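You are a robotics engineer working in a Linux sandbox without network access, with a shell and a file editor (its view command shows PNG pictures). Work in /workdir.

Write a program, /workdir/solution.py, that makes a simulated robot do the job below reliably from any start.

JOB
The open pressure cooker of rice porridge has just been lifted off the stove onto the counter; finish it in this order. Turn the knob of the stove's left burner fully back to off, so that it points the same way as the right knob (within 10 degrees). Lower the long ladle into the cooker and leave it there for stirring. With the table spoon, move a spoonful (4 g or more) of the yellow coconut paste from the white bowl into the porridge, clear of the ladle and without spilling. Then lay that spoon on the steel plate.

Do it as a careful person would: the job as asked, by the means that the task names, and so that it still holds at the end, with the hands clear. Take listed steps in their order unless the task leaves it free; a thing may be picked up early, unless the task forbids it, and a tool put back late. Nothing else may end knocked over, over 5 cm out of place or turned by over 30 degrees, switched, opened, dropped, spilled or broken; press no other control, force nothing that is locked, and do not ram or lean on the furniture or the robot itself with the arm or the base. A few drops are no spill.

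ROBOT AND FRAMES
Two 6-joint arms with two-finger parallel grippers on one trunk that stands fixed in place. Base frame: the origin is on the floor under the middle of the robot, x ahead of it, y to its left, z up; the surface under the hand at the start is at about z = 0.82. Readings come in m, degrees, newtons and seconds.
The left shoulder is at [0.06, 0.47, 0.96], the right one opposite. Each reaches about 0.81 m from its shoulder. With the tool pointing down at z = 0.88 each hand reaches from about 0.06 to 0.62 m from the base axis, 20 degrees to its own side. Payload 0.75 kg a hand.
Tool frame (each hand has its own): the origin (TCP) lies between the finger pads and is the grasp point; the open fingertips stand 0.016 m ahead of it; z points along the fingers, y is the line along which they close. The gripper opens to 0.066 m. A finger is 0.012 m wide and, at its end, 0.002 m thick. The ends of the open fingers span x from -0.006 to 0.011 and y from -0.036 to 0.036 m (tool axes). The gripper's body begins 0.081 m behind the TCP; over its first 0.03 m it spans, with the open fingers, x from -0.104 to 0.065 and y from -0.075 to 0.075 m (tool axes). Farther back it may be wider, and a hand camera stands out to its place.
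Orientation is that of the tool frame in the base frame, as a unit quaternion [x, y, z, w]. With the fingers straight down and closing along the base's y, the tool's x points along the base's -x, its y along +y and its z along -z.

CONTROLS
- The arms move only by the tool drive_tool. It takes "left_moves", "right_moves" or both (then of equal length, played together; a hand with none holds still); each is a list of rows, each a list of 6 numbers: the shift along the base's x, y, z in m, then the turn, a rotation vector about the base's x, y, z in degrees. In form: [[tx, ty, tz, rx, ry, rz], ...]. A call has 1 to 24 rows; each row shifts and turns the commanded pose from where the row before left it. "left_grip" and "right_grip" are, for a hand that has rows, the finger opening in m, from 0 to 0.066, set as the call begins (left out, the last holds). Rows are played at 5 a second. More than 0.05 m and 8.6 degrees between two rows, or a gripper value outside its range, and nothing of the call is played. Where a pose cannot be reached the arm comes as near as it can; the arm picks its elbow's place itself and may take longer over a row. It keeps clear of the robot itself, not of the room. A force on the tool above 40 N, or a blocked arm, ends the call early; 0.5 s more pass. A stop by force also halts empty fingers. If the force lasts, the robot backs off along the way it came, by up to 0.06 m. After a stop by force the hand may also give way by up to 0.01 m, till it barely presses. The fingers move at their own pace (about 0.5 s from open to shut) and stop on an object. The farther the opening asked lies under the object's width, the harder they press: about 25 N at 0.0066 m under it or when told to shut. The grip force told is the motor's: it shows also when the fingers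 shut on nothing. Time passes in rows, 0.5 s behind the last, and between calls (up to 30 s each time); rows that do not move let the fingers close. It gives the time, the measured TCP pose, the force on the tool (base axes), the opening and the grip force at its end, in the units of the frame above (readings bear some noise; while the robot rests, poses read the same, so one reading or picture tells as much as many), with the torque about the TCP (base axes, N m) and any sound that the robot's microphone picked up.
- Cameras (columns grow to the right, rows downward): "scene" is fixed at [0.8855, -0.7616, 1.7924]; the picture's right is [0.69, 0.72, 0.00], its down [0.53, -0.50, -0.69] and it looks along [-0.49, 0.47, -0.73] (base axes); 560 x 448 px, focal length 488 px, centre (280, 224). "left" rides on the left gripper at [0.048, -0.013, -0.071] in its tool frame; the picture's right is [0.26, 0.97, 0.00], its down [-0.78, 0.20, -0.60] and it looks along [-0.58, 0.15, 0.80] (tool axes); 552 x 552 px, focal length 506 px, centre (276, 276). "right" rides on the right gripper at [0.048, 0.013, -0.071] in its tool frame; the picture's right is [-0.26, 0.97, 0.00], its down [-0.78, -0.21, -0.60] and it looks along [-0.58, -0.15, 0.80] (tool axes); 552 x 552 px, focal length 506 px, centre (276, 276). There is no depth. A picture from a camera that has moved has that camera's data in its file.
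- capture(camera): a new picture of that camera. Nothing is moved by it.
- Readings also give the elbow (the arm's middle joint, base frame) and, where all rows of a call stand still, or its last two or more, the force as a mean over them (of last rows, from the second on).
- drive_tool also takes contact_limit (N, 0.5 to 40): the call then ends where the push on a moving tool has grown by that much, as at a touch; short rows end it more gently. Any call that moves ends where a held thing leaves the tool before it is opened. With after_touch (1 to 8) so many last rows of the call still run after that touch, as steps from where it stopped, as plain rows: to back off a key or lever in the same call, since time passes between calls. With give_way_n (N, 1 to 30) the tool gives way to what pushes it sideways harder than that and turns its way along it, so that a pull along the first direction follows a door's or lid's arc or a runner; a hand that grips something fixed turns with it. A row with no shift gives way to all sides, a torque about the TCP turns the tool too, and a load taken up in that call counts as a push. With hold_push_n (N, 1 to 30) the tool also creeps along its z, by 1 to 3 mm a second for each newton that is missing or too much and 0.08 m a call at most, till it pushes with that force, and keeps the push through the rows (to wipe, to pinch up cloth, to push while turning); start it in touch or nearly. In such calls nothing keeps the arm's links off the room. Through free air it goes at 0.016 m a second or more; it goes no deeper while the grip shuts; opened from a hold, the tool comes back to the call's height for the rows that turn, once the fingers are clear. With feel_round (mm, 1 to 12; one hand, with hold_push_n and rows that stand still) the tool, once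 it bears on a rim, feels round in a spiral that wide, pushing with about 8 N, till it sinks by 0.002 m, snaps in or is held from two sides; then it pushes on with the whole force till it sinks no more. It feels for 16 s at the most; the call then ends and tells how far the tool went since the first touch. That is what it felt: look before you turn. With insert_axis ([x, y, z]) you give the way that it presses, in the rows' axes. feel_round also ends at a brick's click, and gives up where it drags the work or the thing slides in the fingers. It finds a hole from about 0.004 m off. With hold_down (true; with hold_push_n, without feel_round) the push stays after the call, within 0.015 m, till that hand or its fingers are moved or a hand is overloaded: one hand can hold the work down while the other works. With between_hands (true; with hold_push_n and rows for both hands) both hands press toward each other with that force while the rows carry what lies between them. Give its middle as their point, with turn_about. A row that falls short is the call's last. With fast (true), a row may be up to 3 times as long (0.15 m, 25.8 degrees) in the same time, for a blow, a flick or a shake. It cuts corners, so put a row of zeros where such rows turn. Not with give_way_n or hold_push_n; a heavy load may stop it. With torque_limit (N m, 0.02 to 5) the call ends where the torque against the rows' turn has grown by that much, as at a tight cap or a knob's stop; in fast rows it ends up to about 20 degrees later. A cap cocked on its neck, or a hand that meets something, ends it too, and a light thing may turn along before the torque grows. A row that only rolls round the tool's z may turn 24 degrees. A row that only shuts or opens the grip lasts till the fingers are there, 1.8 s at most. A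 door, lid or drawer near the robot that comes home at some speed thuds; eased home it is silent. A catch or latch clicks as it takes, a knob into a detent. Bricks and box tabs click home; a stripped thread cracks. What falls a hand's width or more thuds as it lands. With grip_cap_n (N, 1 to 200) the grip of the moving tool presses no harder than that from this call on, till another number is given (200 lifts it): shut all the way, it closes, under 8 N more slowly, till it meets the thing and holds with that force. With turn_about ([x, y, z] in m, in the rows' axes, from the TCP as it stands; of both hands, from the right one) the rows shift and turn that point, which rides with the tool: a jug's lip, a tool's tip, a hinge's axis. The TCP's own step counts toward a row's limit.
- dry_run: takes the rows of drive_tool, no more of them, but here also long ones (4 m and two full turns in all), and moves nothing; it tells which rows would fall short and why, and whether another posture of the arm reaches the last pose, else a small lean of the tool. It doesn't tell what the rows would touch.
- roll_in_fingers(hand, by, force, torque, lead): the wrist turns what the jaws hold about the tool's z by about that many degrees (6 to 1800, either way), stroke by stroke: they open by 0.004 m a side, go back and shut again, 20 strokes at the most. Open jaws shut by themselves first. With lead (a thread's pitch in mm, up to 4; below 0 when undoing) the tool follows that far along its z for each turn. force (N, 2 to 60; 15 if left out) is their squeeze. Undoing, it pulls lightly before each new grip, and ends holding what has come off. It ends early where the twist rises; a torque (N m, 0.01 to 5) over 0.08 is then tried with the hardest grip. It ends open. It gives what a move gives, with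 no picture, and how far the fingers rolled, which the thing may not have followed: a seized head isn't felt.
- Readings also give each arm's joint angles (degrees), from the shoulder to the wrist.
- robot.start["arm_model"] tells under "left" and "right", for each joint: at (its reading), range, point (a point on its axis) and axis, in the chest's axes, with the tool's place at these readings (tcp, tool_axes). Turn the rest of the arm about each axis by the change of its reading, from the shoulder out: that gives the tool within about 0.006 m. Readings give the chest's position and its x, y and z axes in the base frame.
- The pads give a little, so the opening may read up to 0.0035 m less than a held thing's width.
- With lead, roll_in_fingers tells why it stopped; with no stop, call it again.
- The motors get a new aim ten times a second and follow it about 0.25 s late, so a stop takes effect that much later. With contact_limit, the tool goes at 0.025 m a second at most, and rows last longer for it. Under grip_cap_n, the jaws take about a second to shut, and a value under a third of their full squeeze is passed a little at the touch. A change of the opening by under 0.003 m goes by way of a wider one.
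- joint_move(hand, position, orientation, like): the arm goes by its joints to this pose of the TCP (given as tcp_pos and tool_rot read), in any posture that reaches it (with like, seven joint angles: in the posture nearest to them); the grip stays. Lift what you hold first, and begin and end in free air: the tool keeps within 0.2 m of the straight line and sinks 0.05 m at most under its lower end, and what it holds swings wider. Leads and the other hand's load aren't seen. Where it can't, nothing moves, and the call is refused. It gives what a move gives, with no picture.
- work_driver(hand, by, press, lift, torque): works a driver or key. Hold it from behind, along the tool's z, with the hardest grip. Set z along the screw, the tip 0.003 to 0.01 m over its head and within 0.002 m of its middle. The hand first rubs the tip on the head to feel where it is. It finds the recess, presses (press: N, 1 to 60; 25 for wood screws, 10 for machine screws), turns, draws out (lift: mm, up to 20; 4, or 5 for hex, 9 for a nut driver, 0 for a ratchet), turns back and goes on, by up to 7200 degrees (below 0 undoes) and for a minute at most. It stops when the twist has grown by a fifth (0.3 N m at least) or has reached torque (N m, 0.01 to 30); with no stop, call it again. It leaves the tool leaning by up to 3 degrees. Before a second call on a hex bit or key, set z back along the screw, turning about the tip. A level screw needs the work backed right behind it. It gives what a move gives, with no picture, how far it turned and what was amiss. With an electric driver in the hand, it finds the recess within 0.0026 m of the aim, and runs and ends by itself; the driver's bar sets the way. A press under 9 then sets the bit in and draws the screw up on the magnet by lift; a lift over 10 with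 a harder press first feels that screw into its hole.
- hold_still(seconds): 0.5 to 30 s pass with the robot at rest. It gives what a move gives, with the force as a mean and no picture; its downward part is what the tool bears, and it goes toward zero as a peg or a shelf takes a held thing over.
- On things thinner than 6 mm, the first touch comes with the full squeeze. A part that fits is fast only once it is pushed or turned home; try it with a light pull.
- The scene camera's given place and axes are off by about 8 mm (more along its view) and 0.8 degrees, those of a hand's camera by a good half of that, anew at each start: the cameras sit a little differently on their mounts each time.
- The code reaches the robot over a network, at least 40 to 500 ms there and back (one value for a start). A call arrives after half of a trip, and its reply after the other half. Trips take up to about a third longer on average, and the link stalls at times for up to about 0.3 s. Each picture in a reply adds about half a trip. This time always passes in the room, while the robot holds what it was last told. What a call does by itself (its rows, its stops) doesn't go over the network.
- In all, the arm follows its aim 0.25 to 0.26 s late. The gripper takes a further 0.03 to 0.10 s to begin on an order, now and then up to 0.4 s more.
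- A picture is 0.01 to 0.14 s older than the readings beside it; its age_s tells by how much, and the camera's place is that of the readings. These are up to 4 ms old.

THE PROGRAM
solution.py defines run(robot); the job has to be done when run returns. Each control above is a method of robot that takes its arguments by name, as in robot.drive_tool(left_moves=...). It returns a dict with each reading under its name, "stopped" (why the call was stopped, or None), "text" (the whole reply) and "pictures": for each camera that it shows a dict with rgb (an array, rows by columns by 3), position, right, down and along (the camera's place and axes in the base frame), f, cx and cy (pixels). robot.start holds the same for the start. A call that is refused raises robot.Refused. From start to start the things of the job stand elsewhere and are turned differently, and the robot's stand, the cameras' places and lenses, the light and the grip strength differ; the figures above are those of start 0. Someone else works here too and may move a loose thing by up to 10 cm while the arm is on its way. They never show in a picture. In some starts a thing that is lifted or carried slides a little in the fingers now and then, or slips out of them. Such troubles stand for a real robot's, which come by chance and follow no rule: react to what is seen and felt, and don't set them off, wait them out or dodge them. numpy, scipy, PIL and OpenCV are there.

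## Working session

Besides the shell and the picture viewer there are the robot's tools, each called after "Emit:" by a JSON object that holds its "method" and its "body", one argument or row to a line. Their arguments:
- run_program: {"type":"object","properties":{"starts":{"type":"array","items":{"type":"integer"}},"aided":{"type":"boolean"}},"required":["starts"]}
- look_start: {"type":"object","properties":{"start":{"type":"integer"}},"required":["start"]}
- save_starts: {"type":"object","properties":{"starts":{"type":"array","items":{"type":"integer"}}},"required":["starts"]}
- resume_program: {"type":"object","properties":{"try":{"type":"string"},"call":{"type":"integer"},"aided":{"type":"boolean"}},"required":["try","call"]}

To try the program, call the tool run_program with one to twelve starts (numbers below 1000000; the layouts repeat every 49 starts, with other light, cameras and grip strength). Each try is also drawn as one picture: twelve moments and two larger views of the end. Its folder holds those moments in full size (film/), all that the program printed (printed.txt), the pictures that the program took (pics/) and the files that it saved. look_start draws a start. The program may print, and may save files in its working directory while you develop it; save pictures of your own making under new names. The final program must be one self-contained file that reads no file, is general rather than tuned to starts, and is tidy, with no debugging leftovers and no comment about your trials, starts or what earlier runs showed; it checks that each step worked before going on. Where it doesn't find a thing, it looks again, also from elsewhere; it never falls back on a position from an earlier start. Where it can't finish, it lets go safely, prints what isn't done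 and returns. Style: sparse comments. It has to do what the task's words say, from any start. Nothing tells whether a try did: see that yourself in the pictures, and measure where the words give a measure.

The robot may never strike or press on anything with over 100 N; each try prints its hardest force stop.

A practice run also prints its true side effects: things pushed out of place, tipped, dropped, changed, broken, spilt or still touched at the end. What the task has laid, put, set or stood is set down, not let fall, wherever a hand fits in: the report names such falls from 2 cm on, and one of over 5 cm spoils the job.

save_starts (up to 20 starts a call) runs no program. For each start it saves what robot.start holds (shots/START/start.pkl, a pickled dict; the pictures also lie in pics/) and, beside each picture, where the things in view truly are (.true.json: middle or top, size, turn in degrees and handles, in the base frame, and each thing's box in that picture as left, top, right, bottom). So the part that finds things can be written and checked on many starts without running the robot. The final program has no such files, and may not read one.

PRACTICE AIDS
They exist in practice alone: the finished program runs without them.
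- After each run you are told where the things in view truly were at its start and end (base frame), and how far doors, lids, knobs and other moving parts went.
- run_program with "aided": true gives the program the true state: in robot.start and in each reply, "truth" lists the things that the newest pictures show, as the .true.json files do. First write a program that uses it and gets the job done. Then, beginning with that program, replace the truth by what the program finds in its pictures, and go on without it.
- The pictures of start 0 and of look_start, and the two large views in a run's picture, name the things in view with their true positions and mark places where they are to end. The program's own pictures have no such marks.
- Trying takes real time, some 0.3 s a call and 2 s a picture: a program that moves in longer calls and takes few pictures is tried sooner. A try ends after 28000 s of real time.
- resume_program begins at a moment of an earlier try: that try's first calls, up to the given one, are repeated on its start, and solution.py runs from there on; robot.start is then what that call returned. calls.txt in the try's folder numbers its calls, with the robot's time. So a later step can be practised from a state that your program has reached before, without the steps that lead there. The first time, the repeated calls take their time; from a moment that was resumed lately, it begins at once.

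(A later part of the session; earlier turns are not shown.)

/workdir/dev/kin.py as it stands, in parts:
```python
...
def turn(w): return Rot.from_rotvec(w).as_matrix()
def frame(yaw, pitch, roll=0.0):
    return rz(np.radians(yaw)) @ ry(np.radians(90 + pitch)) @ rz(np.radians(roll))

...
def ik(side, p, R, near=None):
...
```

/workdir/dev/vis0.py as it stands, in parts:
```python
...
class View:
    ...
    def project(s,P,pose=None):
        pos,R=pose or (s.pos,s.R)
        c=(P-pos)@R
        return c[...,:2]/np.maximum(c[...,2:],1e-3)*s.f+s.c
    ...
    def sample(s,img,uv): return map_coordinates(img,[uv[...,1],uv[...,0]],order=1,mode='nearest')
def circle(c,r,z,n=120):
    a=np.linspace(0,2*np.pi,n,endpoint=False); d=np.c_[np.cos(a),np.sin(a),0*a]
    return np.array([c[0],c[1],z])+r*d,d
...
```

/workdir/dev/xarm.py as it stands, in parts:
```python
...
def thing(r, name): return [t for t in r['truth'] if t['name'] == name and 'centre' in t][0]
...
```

```bash
cd /workdir/dev; cat > b3.py <<'E'
from vis0 import *
import pickle,time
np.set_printoptions(precision=2,suppress=True,linewidth=170)
S=[pickle.load(open(f'../shots/{i}/start.pkl','rb')) for i in range(40)]
M={'left':(np.array([0.048,-0.0127,-0.071]),turn(np.radians([-31.19,-23.97,72.45]))),'right':(np.array([0.048,0.0127,-0.071]),turn(np.radians([-25.67,-33.4,100.81])))}
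def pts(gap):
    P=[];D=[]
    for s in (-1,1):
        c=np.array([[11.4,18.6,-20],[5.15,0,16],[-5.15,-0.2,15.4],[-23.2,5,-35]])*1e-3+[0,gap/2,0]; c[:,1]*=s
        for a,b,n in zip(c,c[1:],(40,10,40)):
            t=np.linspace(0.03,0.97,n)[:,None]; P.append(a+(b-a)*t); D.append(np.tile(b-a,(n,1)))
    return np.vstack(P),np.vstack(D)
def fitf(pic,side,gap):
    v=View(pic); g=cv2.GaussianBlur(np.log(v.rgb.astype(np.float32)+20),(0,0),1.3)
    gx,gy=cv2.Sobel(g,-1,1,0)/8,cv2.Sobel(g,-1,0,1)/8
    P,D=pts(gap); cp,cR=M[side]
    pose=lambda x:(cp+x[:3]*1e-3,turn(np.radians(x[3:]))@cR)
    def geo(x):
        uv=v.project(P,pose(x)); t=v.project(P+D*0.01,pose(x))-uv; n=np.c_[t[:,1],-t[:,0]]; return uv,n/np.linalg.norm(n,axis=1,keepdims=True)
    J=[cv2.GaussianBlur((a*b).sum(2),(0,0),1.0) for a,b in ((gx,gx),(gx,gy),(gy,gy))]
    m=np.sqrt(J[0]+J[2]); k=1/(m*(m+0.02)+1e-9); C=cv2.GaussianBlur(np.dstack([(J[0]-J[2])*k,2*J[1]*k]),(0,0),1.5)
    uv,n=geo(np.zeros(6)); n2=np.c_[n[:,0]**2-n[:,1]**2,2*n[:,0]*n[:,1]]
    G=np.stack(np.meshgrid(np.arange(-14,14.1,.7),np.arange(-14,14.1,.7),np.arange(-12,12.1,1.5)),-1).reshape(-1,3)
    U=np.rint(v.project(P[None]-G[:,None]*1e-3,(cp,cR))).astype(int); ok=((U>=0)&(U<552)).all(-1); U=U.clip(0,551)
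    sc=((C[U[...,1],U[...,0]]*n2).sum(-1)*ok).sum(1)/np.sqrt(ok.sum(1)+1); x=np.r_[G[sc.argmax()],0,0,0]
    sec=sc[np.linalg.norm(G-x[:3],axis=1)>4].max()
    for w in (6,3):
        uv,n=geo(x); s=np.arange(-w,w+.1,0.25); Sx=uv[:,None]+n[:,None]*s[None,:,None]
        d=np.sqrt(np.maximum(0,sum(v.sample(j,Sx)*a[:,None] for j,a in zip(J,(n[:,0]**2,2*n[:,0]*n[:,1],n[:,1]**2)))))
        ok=(uv>5).all(1)&(uv<547).all(1)&(d.max(1)>0.015); t=uv+n*s[d.argmax(1)][:,None]
        f=least_squares(lambda x:np.r_[((v.project(P,pose(x))-t)*n).sum(1)[ok],x[:3]/5,x[3:]*3],x,loss='cauchy'); x=f.x
    return x,sc.max(),sec,ok.sum(),np.median(abs(f.fun)),geo(x)[0]
out=[]
for side in ('left','right'):
    X=[]
    for i,st in enumerate(S):
        t=time.time(); x,sc,sec,n,r,uv=fitf(st['pictures'][side],side,st[side+'_finger_gap']); X.append(x)
        if i<8 or sec/sc>0.75: print(side,i,x,round(sc,1),round(sec,1),n,round(r,2),round(time.time()-t,2))
        if sec/sc>0.75 or i<1:
            im=(255*(st['pictures'][side]['rgb']/255.)**0.6).astype(np.uint8)
            for p in uv: cv2.circle(im,tuple(np.int32(p+.5).tolist()),2,(0,255,0),-1)
            out.append(cv2.resize(im,(400,400),interpolation=cv2.INTER_AREA))
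    print(side,np.mean(X,0),np.std(X,0),np.min(X,0),np.max(X,0))
out=out[:10]; out+=[out[0]*0]*(10-len(out)); cv2.imwrite('m0.png',np.vstack([np.hstack(out[:5]),np.hstack(out[5:])])[...,::-1])
E
python3 b3.py
```

```text
left 0 [-6.43 -0.28 -2.84 -0.19  0.05  0.32] 6.8 5.6 131 0.28 0.76
left 1 [ 0.73  1.55  7.02 -0.27 -0.3  -0.05] 6.1 4.0 113 0.35 0.45
left 2 [-1.43  3.57  1.43  0.21 -0.57 -0.24] 6.9 5.0 123 0.32 0.44
left 3 [-2.14  1.34 -0.3   0.12 -0.3  -0.69] 7.4 5.8 130 0.26 0.67
left 4 [ 0.87 -3.83 -2.2  -0.29 -0.73 -0.22] 7.0 5.2 145 0.35 0.44
left 5 [-8.9   2.56 -1.65  0.03 -0.07 -0.85] 6.4 5.7 124 0.37 0.44
left 6 [-8.85  2.94  6.11  0.59  0.76  0.36] 6.5 4.9 110 0.39 0.45
left 7 [ 4.78  0.38 -6.59 -0.35  0.13 -0.71] 6.5 5.1 147 0.36 0.57
left 8 [-4.16 -7.89 -2.68 -0.47 -0.21 -0.01] 6.7 5.7 145 0.27 0.45
left 9 [-3.78  0.05 -1.71  0.14 -0.13 -0.26] 6.4 4.8 132 0.43 0.44
left 10 [-5.25  1.86  0.89 -0.17 -0.34 -0.27] 6.3 5.0 124 0.33 0.45
left 11 [-4.51  3.15  2.79 -0.02 -0.56 -0.06] 6.5 5.6 119 0.28 0.42
left 14 [-5.52 -5.98  2.51 -0.19 -0.21 -0.29] 5.5 4.4 134 0.32 0.47
left 15 [-2.27 -2.68 -1.41  0.28 -0.1  -0.75] 7.1 5.6 138 0.32 0.47
left 19 [-9.89 -2.62  0.06 -0.59 -0.25  0.2 ] 6.2 4.8 122 0.38 0.45
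left 22 [-7.1  -2.54  0.34 -0.27 -0.1  -0.9 ] 6.8 5.2 130 0.33 0.45
left 24 [ 2.44 -4.47 -3.53 -0.11 -0.91 -0.54] 7.5 5.7 151 0.28 0.51
left 27 [-13.61   1.25   6.42   0.57  -0.47   0.28] 5.1 4.9 109 0.43 0.44
left 28 [-6.66 -0.11  3.99 -0.56 -0.17 -0.87] 5.1 4.4 110 0.32 0.42
left 32 [-1.69 -1.25 -0.53  0.08 -0.72 -0.43] 7.3 5.8 135 0.24 0.47
left 35 [-8.88  8.47  0.8   0.59  0.17 -0.14] 5.6 5.0 111 0.36 0.46
left 37 [ 4.58 -5.31 -6.79 -0.49 -0.34 -0.56] 8.4 7.2 157 0.34 0.45
left [-3.38 -0.58  0.56 -0.13 -0.31 -0.26] [4.16 3.32 4.52 0.31 0.35 0.38] [-13.61  -7.89  -6.79  -0.59  -1.02  -1.02] [4.78 8.47 9.39 0.59 0.76 0.49]
right 0 [ 1.41  2.68 -2.34  0.66 -0.31  0.21] 6.4 4.8 142 0.43 0.45
right 1 [-4.49  2.9   4.08  0.38 -0.5   0.03] 4.9 4.3 124 0.32 0.45
right 2 [ 0.51  2.67  8.77 -0.02 -0.2   0.56] 5.7 3.9 115 0.24 0.45
right 3 [-9.65 -3.46  5.83  0.13 -0.28 -0.4 ] 6.2 5.8 108 0.34 0.58
right 4 [-2.88 -0.16 -1.18 -0.12 -0.58  0.48] 5.7 4.5 130 0.43 0.45
right 5 [-11.27   0.43   6.56  -0.23  -0.46   0.31] 5.2 4.0 113 0.33 0.45
right 6 [-3.94  5.04 -0.53 -0.15 -0.23  0.82] 5.9 5.4 138 0.29 0.45
right 7 [-1.64  0.2   5.5   0.07 -0.47  0.34] 6.7 5.0 119 0.32 0.69
right 8 [-6.96  2.77 -5.13  0.47 -1.    0.38] 6.0 5.1 141 0.37 0.42
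right 9 [ 0.03 -6.63 -1.78  0.09  0.28  0.08] 6.5 5.5 124 0.39 0.44
right 10 [-3.2   0.98 -7.68 -0.01  0.22  0.66] 6.1 5.6 140 0.42 0.47
right 11 [ 1.75 -5.24 -5.98  0.08 -0.01  0.52] 6.0 4.9 135 0.35 0.66
right 13 [-4.96 -4.81  2.58 -0.11 -0.15 -0.32] 6.0 5.3 115 0.27 0.47
right 14 [-5.21  4.42  1.96  0.69 -0.92  0.03] 7.0 5.5 133 0.27 0.48
right 15 [ 2.28  0.   -0.81  0.   -0.13  0.2 ] 5.7 4.4 135 0.28 0.55
right 16 [ 2.56  1.8  -3.27  0.28 -0.54  0.03] 6.6 5.1 143 0.33 0.51
right 17 [-5.2   1.72  0.98 -0.09 -0.85 -0.09] 6.2 5.2 133 0.34 0.48
right 18 [-0.05  0.31 -4.22  0.16 -0.02 -0.03] 5.7 4.8 141 0.29 0.47
right 19 [-8.24 -1.92  7.   -0.04  0.14  0.49] 5.2 4.6 106 0.28 0.55
right 21 [-10.09  -5.23  12.4    0.19  -0.     0.06] 5.7 4.5 89 0.29 0.45
right 22 [-0.24  0.54  0.79  0.23 -0.21 -0.  ] 6.6 5.2 127 0.4 0.48
right 23 [ 3.08 -1.21  1.43  0.61 -0.95  0.1 ] 6.3 4.9 130 0.29 0.52
right 24 [-3.03  3.58 -6.39  0.27 -0.3   0.16] 8.1 6.1 149 0.28 0.51
right 25 [  2.03   0.48 -10.31   0.02  -0.15   0.03] 6.6 5.2 153 0.27 0.44
right 27 [-3.76  1.07 -2.71  0.02  0.22  0.26] 6.3 5.3 136 0.38 0.42
right 28 [-3.64  1.19 -1.75  0.21 -0.5   0.26] 6.5 5.3 136 0.46 0.54
right 29 [-5.46 -3.36 -1.76 -0.61 -0.03  0.07] 5.5 5.1 125 0.35 0.44
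right 30 [-5.31  4.51 -2.3  -0.   -0.67  0.33] 7.0 5.6 142 0.26 0.43
right 31 [ 1.21 -5.33 -9.13  0.19  0.4   0.08] 6.0 5.1 137 0.37 0.42
right 32 [-2.65 -0.9   0.02 -0.04 -0.29  0.  ] 5.7 5.0 129 0.36 0.41
right 33 [-3.07 -0.67  3.99  0.23 -0.64  0.44] 6.4 5.3 120 0.29 0.51
right 34 [-1.2   3.61 -3.22  0.09 -0.25  0.43] 6.5 5.5 145 0.38 0.42
right 35 [-8.23 -0.39  5.11  0.31 -0.42  0.06] 6.3 5.3 115 0.29 0.41
right 36 [-5.38 -3.13  6.77  0.4  -0.15 -0.04] 5.4 4.5 109 0.38 0.42
right 37 [ 0.61 -0.45 -2.18  0.07 -0.26 -0.04] 6.4 5.6 138 0.34 0.49
right 38 [-3.59  6.31  7.84  0.99 -0.35  0.16] 6.4 4.9 124 0.33 0.51
right 39 [-10.11  -4.91   4.76  -0.55   0.3    0.29] 5.6 4.8 107 0.27 0.41
right [-3.33 -0.1   0.92  0.13 -0.27  0.21] [3.78 3.23 5.43 0.3  0.34 0.26] [-11.27  -6.63 -10.31  -0.61  -1.    -0.4 ] [ 3.08  6.31 12.4   0.99  0.4   0.82]
```

View /workdir/dev/m0.png

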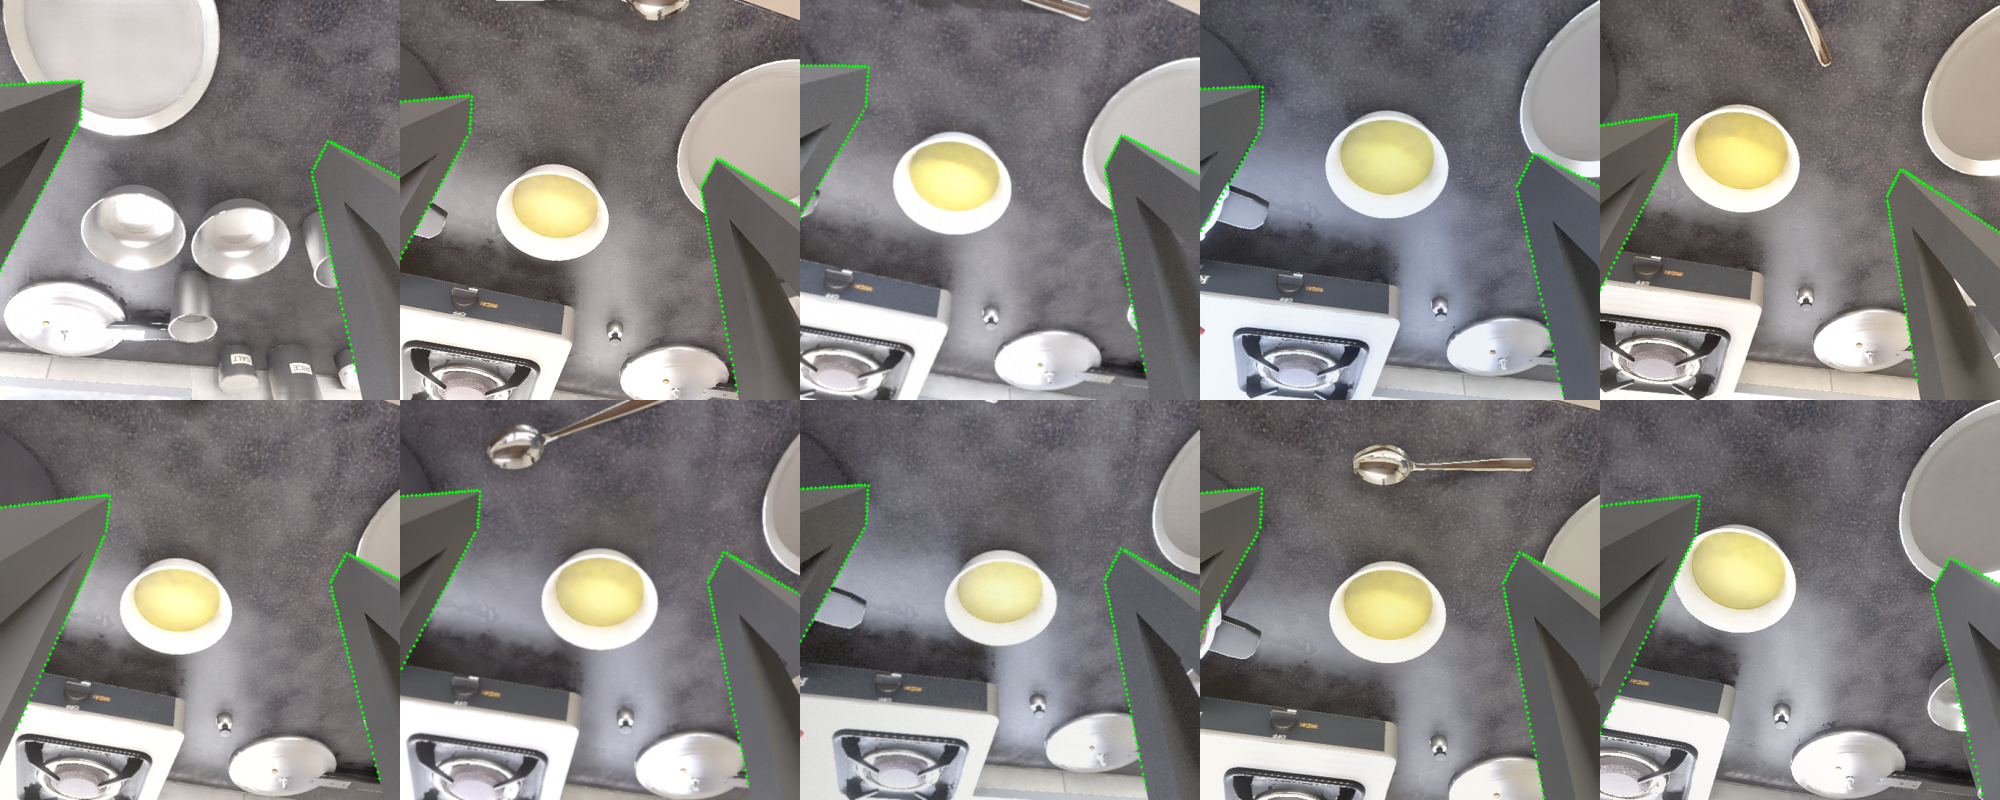

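```bash
cd /workdir; cut -c1-170 runs/010_start5/calls.txt | tail -22; tail -22 runs/010_start5/printed.txt | cut -c1-200; ls runs/010_start5
```

```text
18 39.4 s capture
19 40.6 s drive_tool
20 40.7 s capture
21 41.9 s drive_tool
22 42.0 s capture
23 43.6 s drive_tool
24 43.6 s capture
25 44.9 s drive_tool
26 44.9 s capture
27 46.4 s drive_tool
28 47.4 s drive_tool
29 48.1 s drive_tool
30 49.0 s drive_tool
31 49.1 s capture
32 50.3 s drive_tool
33 51.5 s drive_tool
34 52.8 s drive_tool
35 53.4 s drive_tool
36 53.4 s capture
37 54.9 s drive_tool
38 56.4 s drive_tool
39 56.5 s capture
down t=43.6 p=[0.6466 0.0105 0.8857] yaw=-28 pitch=37.5 F=[-3.5  3.2  4.1] gap=0.0 gf=23.9 q=[-41.  62.  36.  19.  32. -19.]
    tip [-20.3 -14.9  -5.7] knob 38.8
down t=44.9 p=[0.6461 0.0103 0.8725] yaw=-28 pitch=38.3 F=[-27.2  24.    5.9] gap=0.0 gf=24.3 q=[-41.  64.  35.  19.  32. -19.]
    tip [-20.9 -15.  -19. ] knob 20.6
out t=46.4 p=[0.6286 0.0511 0.8725] yaw=-27 pitch=40.7 F=[ 22.8 -21.   -5.6] gap=0.0 gf=24.3 q=[-39.  53.  56.  22.  24. -22.]
    tip [-38.8  26.1 -19.4] knob 12.8
in t=49.0 p=[0.6489 0.0467 0.9029] yaw=-28 pitch=38.0 F=[-22.3  19.4   1.3] gap=0.0 gf=24.0 q=[-38.  54.  48.  17.  27. -17.]
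    tip [-18.1  21.4  11.5] knob 12.8
side t=50.3 p=[0.6482 0.0378 0.9037] yaw=-28 pitch=37.9 F=[-24.3  21.8   0. ] gap=0.0 gf=23.7 q=[-39.  56.  46.  17.  29. -17.]
    tip [-18.7  12.4  12.3] knob 12.8
side t=51.5 p=[0.6526 0.0365 0.9059] yaw=-27 pitch=37.8 F=[-25.1  24.3   0.8] gap=0.0 gf=24.2 q=[-39.  57.  42.  18.  30. -18.]
    tip [-14.3  11.3  14.5] knob 12.1
   !! ['heard: click']
side t=52.8 p=[0.6554 0.0336 0.9044] yaw=-27 pitch=38.0 F=[-27.4  28.4   2.4] gap=0.0 gf=24.5 q=[-39.  59.  39.  17.  32. -17.]
    tip [-11.4   8.4  13. ] knob -0.0
   !! ['stops so far: 1, the hardest at 40 N', 'stopped in row 1 (left hand): the force on the tool passed its limit at 40 N (the readings are from after the stop); the commanded pose is now the measu
side t=53.4 p=[0.6574 0.0364 0.9048] yaw=-27 pitch=38.0 F=[-1.2  2.1  0.6] gap=0.0 gf=0.1 q=[-38.  59.  39.  17.  32. -17.]
    tip [-9.4 11.3 13.4] knob 0.9
   !! ['stops so far: 1, the hardest at 40 N']
end t=54.9 p=[0.5971 0.0532 0.9264] yaw=-28 pitch=39.1 F=[ 20.3 -18.   -2.6] gap=0.0 gf=0.1 q=[-41.  42.  66.  26.  24. -27.]
    tip [-70.   28.   34.8] knob 5.0
   !! ['stops so far: 1, the hardest at 40 N']
calls.txt
film
film.png
log.pkl
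pics
printed.txt
solution.py
```

```bash
cd /workdir; cat > dev/e9.py <<'E'
def run(robot):
    r = robot.drive_tool(left_moves=[[-0.006,0.010,0,0,0,0],[-0.01,0.008,0.003,0,0,0],[-0.02,0.01,0.01,0,0,0],[-0.03,0.02,0.03,0,0,0]])
    print(thing(r,'left burner knob')['now'], r['t'])
    robot.hold_still(seconds=15)
E
cat dev/kin.py dev/xarm.py dev/e9.py > solution.py
```

```text
(no output)
```

Emit:
{"method": "resume_program", "body": {
  "try": "010_start5",
  "call": 34,
  "aided": true
}}

```text
start 5: the program ran to its end; ended at 69 s after 2 calls; force stops 1, the hardest at 40 N; side effects: left knob is still touched; the machine was left at fault (leak stove); picture: runs/013_start5/film.png
truly, at the start (base frame, m): left burner knob middle [0.666, 0.02, 0.873], turned to 90.0 degrees (shut 0.0, open 180.0); ladle middle [0.298, -0.397, 0.825], turned -89.0 degrees; pressure cooker middle [0.432, -0.177, 0.89], turned 0.0 degrees; spoon middle [0.269, 0.115, 0.829], turned -86.0 degrees; white bowl of coconut paste middle [0.47, 0.13, 0.85], turned -90.0 degrees; steel plate top [0.357, 0.365, 0.821], turned 96.0 degrees; steel plate middle [0.357, 0.365, 0.83], turned 96.0 degrees
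truly, at the end (base frame, m): left burner knob middle [0.666, 0.02, 0.873], turned to 0.6 degrees (shut 0.0, open 180.0); ladle middle [0.298, -0.397, 0.825], turned -89.0 degrees; pressure cooker middle [0.432, -0.177, 0.89], turned 0.0 degrees; spoon middle [0.269, 0.115, 0.829], turned -86.0 degrees; white bowl of coconut paste middle [0.47, 0.13, 0.85], turned -90.0 degrees; steel plate top [0.357, 0.365, 0.821], turned 96.0 degrees; lighter button middle [0.717, -0.133, 0.916], slid to -0.0 (shut 0.0, open 0.014); left pan support middle [0.844, 0.05, 0.919], turned -90.0 degrees; left burner head middle [0.844, 0.05, 0.914], turned -90.0 degrees; gas lighter middle [0.805, -0.139, 0.915], turned -94.0 degrees; gas stove middle [0.824, -0.147, 0.867], turned -90.0 degrees; pressure weight middle [0.735, 0.265, 0.837], turned -90.0 degrees; right burner knob middle [0.666, -0.291, 0.873], turned to 0.0 degrees (shut 0.0, open 180.0); right pan support middle [0.843, -0.321, 0.919], turned -90.0 degrees; right burner head middle [0.843, -0.321, 0.914], turned -90.0 degrees
truly, parts that move: left burner knob turns from 0 (shut) to 180 (open) degrees: 90 at the start, -0 to 90 on the way, 0.6 at the end; lighter button slides from 0 (shut) to 14 (open) mm: -0 at the start, -0 to -0 on the way, -0 at the end; right burner knob turns from 0 (shut) to 180 (open) degrees: 0 at the start, 0 to 0 on the way, 0 at the end
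0.9 53.4
```

```bash
cd /workdir; cat > solution.py <<'E'
def run(robot):
    f = round(robot.start['pictures']['scene']['f'])
    wait = {464: 19, 510: 21, 514: 24, 477: 26, 491: 29}[f]
    print(robot.hold_still(seconds=wait)['t'])
E
```

```text
(no output)
```

Emit:
{"method": "run_program", "body": {
  "starts": [1,2,3,4,5],
  "aided": true
}}

```text
start 1: the program ran to its end; ended at 20 s after 1 calls; force stops 0; side effects: the machine was left at fault (leak stove); picture: runs/014_start1/film.png
truly, at the start (base frame, m): left burner knob middle [0.666, 0.02, 0.873], turned to 90.0 degrees (shut 0.0, open 180.0); ladle middle [0.301, -0.163, 0.825], turned 88.0 degrees; pressure cooker middle [0.476, -0.243, 0.89], turned 5.0 degrees; spoon middle [0.292, 0.101, 0.829], turned 155.0 degrees; white bowl of coconut paste middle [0.488, 0.166, 0.85], turned 96.0 degrees; steel plate top [0.386, 0.447, 0.821], turned -92.0 degrees
truly, at the end (base frame, m): left burner knob middle [0.666, 0.02, 0.873], turned to 90.0 degrees (shut 0.0, open 180.0); ladle middle [0.301, -0.163, 0.825], turned 88.0 degrees; pressure cooker middle [0.476, -0.243, 0.89], turned 5.0 degrees; spoon middle [0.292, 0.101, 0.829], turned 155.0 degrees; white bowl of coconut paste middle [0.488, 0.166, 0.85], turned 96.0 degrees; steel plate top [0.386, 0.447, 0.821], turned -92.0 degrees
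truly, parts that move: left burner knob turns from 0 (shut) to 180 (open) degrees: 90 at the start, 90 to 90 on the way, 90 at the end
19.8

start 2: the program ran to its end; ended at 22 s after 1 calls; force stops 0; side effects: the machine was left at fault (leak stove); picture: runs/014_start2/film.png
truly, at the start (base frame, m): left burner knob middle [0.666, 0.02, 0.873], turned to 90.0 degrees (shut 0.0, open 180.0); ladle middle [0.298, -0.397, 0.825], turned -89.0 degrees; pressure cooker middle [0.432, -0.177, 0.89], turned 0.0 degrees; spoon middle [0.305, 0.096, 0.829], turned -168.0 degrees; white bowl of coconut paste middle [0.49, 0.099, 0.85], turned -85.0 degrees; steel plate top [0.336, 0.323, 0.821], turned 160.0 degrees; steel plate middle [0.336, 0.323, 0.83], turned 160.0 degrees
truly, at the end (base frame, m): left burner knob middle [0.666, 0.02, 0.873], turned to 90.0 degrees (shut 0.0, open 180.0); ladle middle [0.298, -0.397, 0.825], turned -89.0 degrees; pressure cooker middle [0.432, -0.177, 0.89], turned 0.0 degrees; spoon middle [0.305, 0.096, 0.829], turned -168.0 degrees; white bowl of coconut paste middle [0.49, 0.099, 0.85], turned -85.0 degrees; steel plate top [0.336, 0.323, 0.821], turned 160.0 degrees; steel plate middle [0.336, 0.323, 0.83], turned 160.0 degrees
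truly, parts that move: left burner knob turns from 0 (shut) to 180 (open) degrees: 90 at the start, 90 to 90 on the way, 90 at the end
21.7

start 3: the program ran to its end; ended at 25 s after 1 calls; force stops 0; side effects: the machine was left at fault (leak stove); picture: runs/014_start3/film.png
truly, at the start (base frame, m): left burner knob middle [0.666, 0.02, 0.873], turned to 90.0 degrees (shut 0.0, open 180.0); ladle middle [0.298, -0.397, 0.825], turned -89.0 degrees; pressure cooker middle [0.432, -0.177, 0.89], turned 0.0 degrees; spoon middle [0.262, 0.089, 0.829], turned 106.0 degrees; white bowl of coconut paste middle [0.494, 0.11, 0.85], turned 173.0 degrees; steel plate top [0.358, 0.332, 0.821], turned 94.0 degrees; steel plate middle [0.358, 0.332, 0.83], turned 94.0 degrees
truly, at the end (base frame, m): left burner knob middle [0.666, 0.02, 0.873], turned to 90.0 degrees (shut 0.0, open 180.0); ladle middle [0.298, -0.397, 0.825], turned -89.0 degrees; pressure cooker middle [0.432, -0.177, 0.89], turned 0.0 degrees; spoon middle [0.262, 0.089, 0.829], turned 106.0 degrees; white bowl of coconut paste middle [0.494, 0.11, 0.85], turned 173.0 degrees; steel plate top [0.358, 0.332, 0.821], turned 94.0 degrees; steel plate middle [0.358, 0.332, 0.83], turned 94.0 degrees
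truly, parts that move: left burner knob turns from 0 (shut) to 180 (open) degrees: 90 at the start, 90 to 90 on the way, 90 at the end
24.6

start 4: the program ran to its end; ended at 27 s after 1 calls; force stops 0; side effects: the machine was left at fault (leak stove); picture: runs/014_start4/film.png
truly, at the start (base frame, m): left burner knob middle [0.666, 0.02, 0.873], turned to 90.0 degrees (shut 0.0, open 180.0); ladle middle [0.298, -0.397, 0.825], turned -89.0 degrees; pressure cooker middle [0.507, -0.201, 0.89], turned 7.0 degrees; spoon middle [0.31, 0.113, 0.829], turned -125.0 degrees; white bowl of coconut paste middle [0.469, 0.092, 0.85], turned 5.0 degrees; steel plate top [0.352, 0.372, 0.821], turned 156.0 degrees; steel plate middle [0.352, 0.372, 0.83], turned 156.0 degrees
truly, at the end (base frame, m): left burner knob middle [0.666, 0.02, 0.873], turned to 90.0 degrees (shut 0.0, open 180.0); ladle middle [0.298, -0.397, 0.825], turned -89.0 degrees; pressure cooker middle [0.507, -0.201, 0.89], turned 7.0 degrees; spoon middle [0.31, 0.113, 0.829], turned -125.0 degrees; white bowl of coconut paste middle [0.469, 0.092, 0.85], turned 5.0 degrees; steel plate top [0.352, 0.372, 0.821], turned 156.0 degrees; steel plate middle [0.352, 0.372, 0.83], turned 156.0 degrees
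truly, parts that move: left burner knob turns from 0 (shut) to 180 (open) degrees: 90 at the start, 90 to 90 on the way, 90 at the end
26.6

start 5: the program ran to its end; ended at 30 s after 1 calls; force stops 0; side effects: the machine was left at fault (leak stove); picture: runs/014_start5/film.png
truly, at the start (base frame, m): left burner knob middle [0.666, 0.02, 0.873], turned to 90.0 degrees (shut 0.0, open 180.0); ladle middle [0.298, -0.397, 0.825], turned -89.0 degrees; pressure cooker middle [0.432, -0.177, 0.89], turned 0.0 degrees; spoon middle [0.269, 0.115, 0.829], turned -86.0 degrees; white bowl of coconut paste middle [0.47, 0.13, 0.85], turned -90.0 degrees; steel plate top [0.357, 0.365, 0.821], turned 96.0 degrees; steel plate middle [0.357, 0.365, 0.83], turned 96.0 degrees
truly, at the end (base frame, m): left burner knob middle [0.666, 0.02, 0.873], turned to 90.0 degrees (shut 0.0, open 180.0); ladle middle [0.298, -0.397, 0.825], turned -89.0 degrees; pressure cooker middle [0.432, -0.177, 0.89], turned 0.0 degrees; spoon middle [0.269, 0.115, 0.829], turned -86.0 degrees; white bowl of coconut paste middle [0.47, 0.13, 0.85], turned -90.0 degrees; steel plate top [0.357, 0.365, 0.821], turned 96.0 degrees; steel plate middle [0.357, 0.365, 0.83], turned 96.0 degrees
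truly, parts that move: left burner knob turns from 0 (shut) to 180 (open) degrees: 90 at the start, 90 to 90 on the way, 90 at the end
29.6
```

```bash
cd /workdir/dev; cat > lay.py <<'E'
import json,pickle,os
import numpy as np
def layout(s):
    T={}
    for c in ('scene','left','right'):
        for t in json.load(open(f'/workdir/shots/{s}/pics/000_{c}.true.json'))['things']:
            if 'centre' in t: T.setdefault(t['name'],t)
            elif t['name']=='steel plate': T['plate top']=t
    c=T['pressure cooker']; a=np.radians(c['yaw']); ax=np.array(c['centre'][:2])+np.array([[np.cos(a),-np.sin(a)],[np.sin(a),np.cos(a)]])@[0.008,0.057]
    pl=T['steel plate']['centre'][:2] if 'steel plate' in T else T['plate top']['top'][:2] if 'plate top' in T else None
    return dict(knob=np.array([0.675,T['left burner knob']['centre'][1],0.873]),cooker=ax,cyaw=c['yaw'],bowl=np.array(T['white bowl of coconut paste']['centre'][:2]),plate=None if pl is None else np.array(pl),
                spoon=np.r_[T['spoon']['centre'][:2],T['spoon']['yaw']],ladle=np.r_[T['ladle']['centre'][:2],T['ladle']['yaw']])
E
cat > b4.py <<'E'
from kin import *
from lay import layout
np.set_printoptions(precision=3,suppress=True,linewidth=170)
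def body(side):
    cy=-0.013 if side=='left' else 0.013
    P=[(x,y,z,0) for x in(-0.033,0.03) for y in np.linspace(-.076,.076,9) for z in(-0.078,-0.10)]
    P+=[(0.065,cy+y,z,0) for y in(-.012,.012) for z in(-0.07,-0.093)]
    P+=[(0,0,z,0.032) for z in(-0.12,-0.14,-0.16,-0.18,-0.2)]
    P+=[(x,y,-0.05,0) for x in(-0.03,0.028) for y in (-.03,.03)]
    P+=[(-0.115,y,z,0) for y in(-.025,.025) for z in(-0.095,-0.135)]
    return np.array(P)
def cyl(P,c,r,top):
    a=np.linalg.norm(P[:,:2]-c,axis=1)-r; b=P[:,2]-top
    return np.where((a>0)&(b>0),np.hypot(a,b),np.maximum(a,b))
for s in range(40):
    L=layout(s); o=f"{s:2d} yk {L['knob'][1]:.2f} bowl {L['bowl']}"
    for side in ('left','right'):
        B=body(side); best=(-9,)
        for yaw in np.arange(0,52,4)*(-1 if side=='left' else 1):
            for pitch in range(14,60,3):
              for roll in (-20,-10,0,10,20):
                R=frame(yaw,pitch,roll); p=L['knob']+[-0.018,-0.012,-0.004]-R@[0.003,0,0.016]; q=ik(side,p,R)
                if q is None or q[1]>np.radians(68): continue
                P=p+B[:,:3]@R.T; a=np.radians(L['cyaw']); hd=np.array([-np.sin(a),np.cos(a)])
                d=np.min([cyl(P,L['bowl'],0.066,0.879),cyl(P,L['cooker'],0.108,0.962),cyl(P,L['cooker']+hd*0.11,0.03,0.955),P[:,2]-0.82,np.maximum(0.675-P[:,0],P[:,2]-0.905)],0)-B[:,3]
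                bend=np.degrees(q[2])-11.2; sc=min(d.min()*1e3-8,(bend-30)*0.8)-abs(roll)*0.03
                if sc>best[0]: best=(round(sc,1),int(yaw),pitch,roll,round(d.min()*1e3),round(bend))
        o+=f" | {side} {[float(b) for b in best]}"
    print(o)
E
python3 b4.py
```

```text
 0 yk -0.03 bowl [0.492 0.043] | left [-7.6, -48.0, 26.0, 10.0, 4.0, 21.0] | right [-2.4, 24.0, 44.0, -10.0, 6.0, 27.0]
 1 yk 0.02 bowl [0.488 0.166] | left [12.9, -32.0, 20.0, -10.0, 21.0, 48.0] | right [-9.0]
 2 yk 0.02 bowl [0.49  0.099] | left [1.6, -24.0, 32.0, -20.0, 10.0, 33.0] | right [-9.0]
 3 yk 0.02 bowl [0.494 0.11 ] | left [3.0, -20.0, 29.0, -10.0, 14.0, 34.0] | right [-9.0]
 4 yk 0.02 bowl [0.469 0.092] | left [9.3, -48.0, 26.0, 0.0, 18.0, 42.0] | right [-9.0]
 5 yk 0.02 bowl [0.47 0.13] | left [12.9, -36.0, 23.0, 0.0, 24.0, 46.0] | right [-9.0]
 6 yk 0.02 bowl [0.451 0.116] | left [13.8, -40.0, 20.0, -20.0, 23.0, 48.0] | right [-9.0]
 7 yk 0.07 bowl [0.477 0.163] | left [15.7, -28.0, 32.0, -20.0, 24.0, 51.0] | right [-9.0]
 8 yk 0.02 bowl [0.491 0.121] | left [8.3, -32.0, 26.0, -20.0, 17.0, 43.0] | right [-9.0]
 9 yk 0.07 bowl [0.492 0.221] | left [21.5, -36.0, 26.0, 0.0, 31.0, 57.0] | right [-9.0]
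10 yk 0.02 bowl [0.498 0.147] | left [12.2, -32.0, 23.0, 0.0, 20.0, 46.0] | right [-9.0]
11 yk 0.02 bowl [0.47 0.13] | left [12.9, -36.0, 23.0, 0.0, 24.0, 46.0] | right [-9.0]
12 yk 0.02 bowl [0.428 0.104] | left [13.9, -36.0, 20.0, -20.0, 24.0, 48.0] | right [-9.0]
13 yk 0.07 bowl [0.409 0.119] | left [21.5, -36.0, 26.0, 0.0, 31.0, 57.0] | right [-9.0]
14 yk 0.02 bowl [0.487 0.148] | left [12.9, -36.0, 23.0, 0.0, 23.0, 46.0] | right [-9.0]
15 yk 0.02 bowl [0.47 0.13] | left [12.9, -36.0, 23.0, 0.0, 24.0, 46.0] | right [-9.0]
16 yk 0.07 bowl [0.47 0.18] | left [21.5, -36.0, 26.0, 0.0, 31.0, 57.0] | right [-9.0]
17 yk -0.03 bowl [0.496 0.071] | left [-0.8, -36.0, 20.0, -10.0, 7.0, 30.0] | right [-0.8, 44.0, 44.0, 0.0, 9.0, 29.0]
18 yk 0.02 bowl [0.47 0.13] | left [12.9, -36.0, 23.0, 0.0, 24.0, 46.0] | right [-9.0]
19 yk 0.02 bowl [0.48  0.109] | left [9.0, -28.0, 26.0, -20.0, 19.0, 42.0] | right [-9.0]
20 yk 0.02 bowl [0.488 0.129] | left [10.4, -36.0, 26.0, -20.0, 21.0, 44.0] | right [-9.0]
21 yk 0.02 bowl [0.495 0.125] | left [8.7, -28.0, 26.0, -10.0, 17.0, 42.0] | right [-9.0]
22 yk 0.07 bowl [0.483 0.163] | left [13.3, -24.0, 35.0, -20.0, 24.0, 47.0] | right [-9.0]
23 yk 0.07 bowl [0.47 0.18] | left [21.5, -36.0, 26.0, 0.0, 31.0, 57.0] | right [-9.0]
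24 yk 0.02 bowl [0.45  0.159] | left [12.2, -48.0, 20.0, 0.0, 20.0, 46.0] | right [-9.0]
25 yk 0.02 bowl [0.474 0.098] | left [7.8, -48.0, 26.0, 0.0, 16.0, 42.0] | right [-9.0]
26 yk 0.02 bowl [0.5   0.132] | left [7.9, -24.0, 26.0, 0.0, 19.0, 40.0] | right [-9.0]
27 yk 0.02 bowl [0.494 0.199] | left [13.9, -36.0, 20.0, -20.0, 24.0, 48.0] | right [-9.0]
28 yk 0.02 bowl [0.498 0.178] | left [13.5, -32.0, 20.0, -20.0, 24.0, 48.0] | right [-9.0]
29 yk 0.02 bowl [0.491 0.109] | left [3.7, -28.0, 32.0, -20.0, 12.0, 35.0] | right [-9.0]
30 yk 0.02 bowl [0.47 0.13] | left [12.9, -36.0, 23.0, 0.0, 24.0, 46.0] | right [-9.0]
31 yk 0.02 bowl [0.499 0.059] | left [-2.9, -48.0, 35.0, 10.0, 5.0, 31.0] | right [-0.3, 24.0, 29.0, 0.0, 11.0, 30.0]
32 yk 0.02 bowl [0.5   0.149] | left [12.4, -32.0, 23.0, 0.0, 20.0, 46.0] | right [-9.0]
33 yk 0.02 bowl [0.47 0.13] | left [12.9, -36.0, 23.0, 0.0, 24.0, 46.0] | right [-9.0]
34 yk 0.02 bowl [0.488 0.105] | left [4.3, -16.0, 23.0, 0.0, 12.0, 36.0] | right [-9.0]
35 yk 0.02 bowl [0.487 0.112] | left [7.7, -24.0, 26.0, -10.0, 16.0, 40.0] | right [-9.0]
36 yk 0.02 bowl [0.484 0.109] | left [7.9, -28.0, 26.0, -20.0, 16.0, 42.0] | right [-9.0]
37 yk 0.02 bowl [0.499 0.114] | left [3.5, -28.0, 32.0, -20.0, 12.0, 35.0] | right [-9.0]
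38 yk 0.02 bowl [0.475 0.119] | left [12.6, -40.0, 23.0, -10.0, 21.0, 46.0] | right [-9.0]
39 yk -0.03 bowl [0.472 0.042] | left [1.0, -44.0, 17.0, -10.0, 9.0, 32.0] | right [-0.9, 4.0, 29.0, -10.0, 7.0, 31.0]
```

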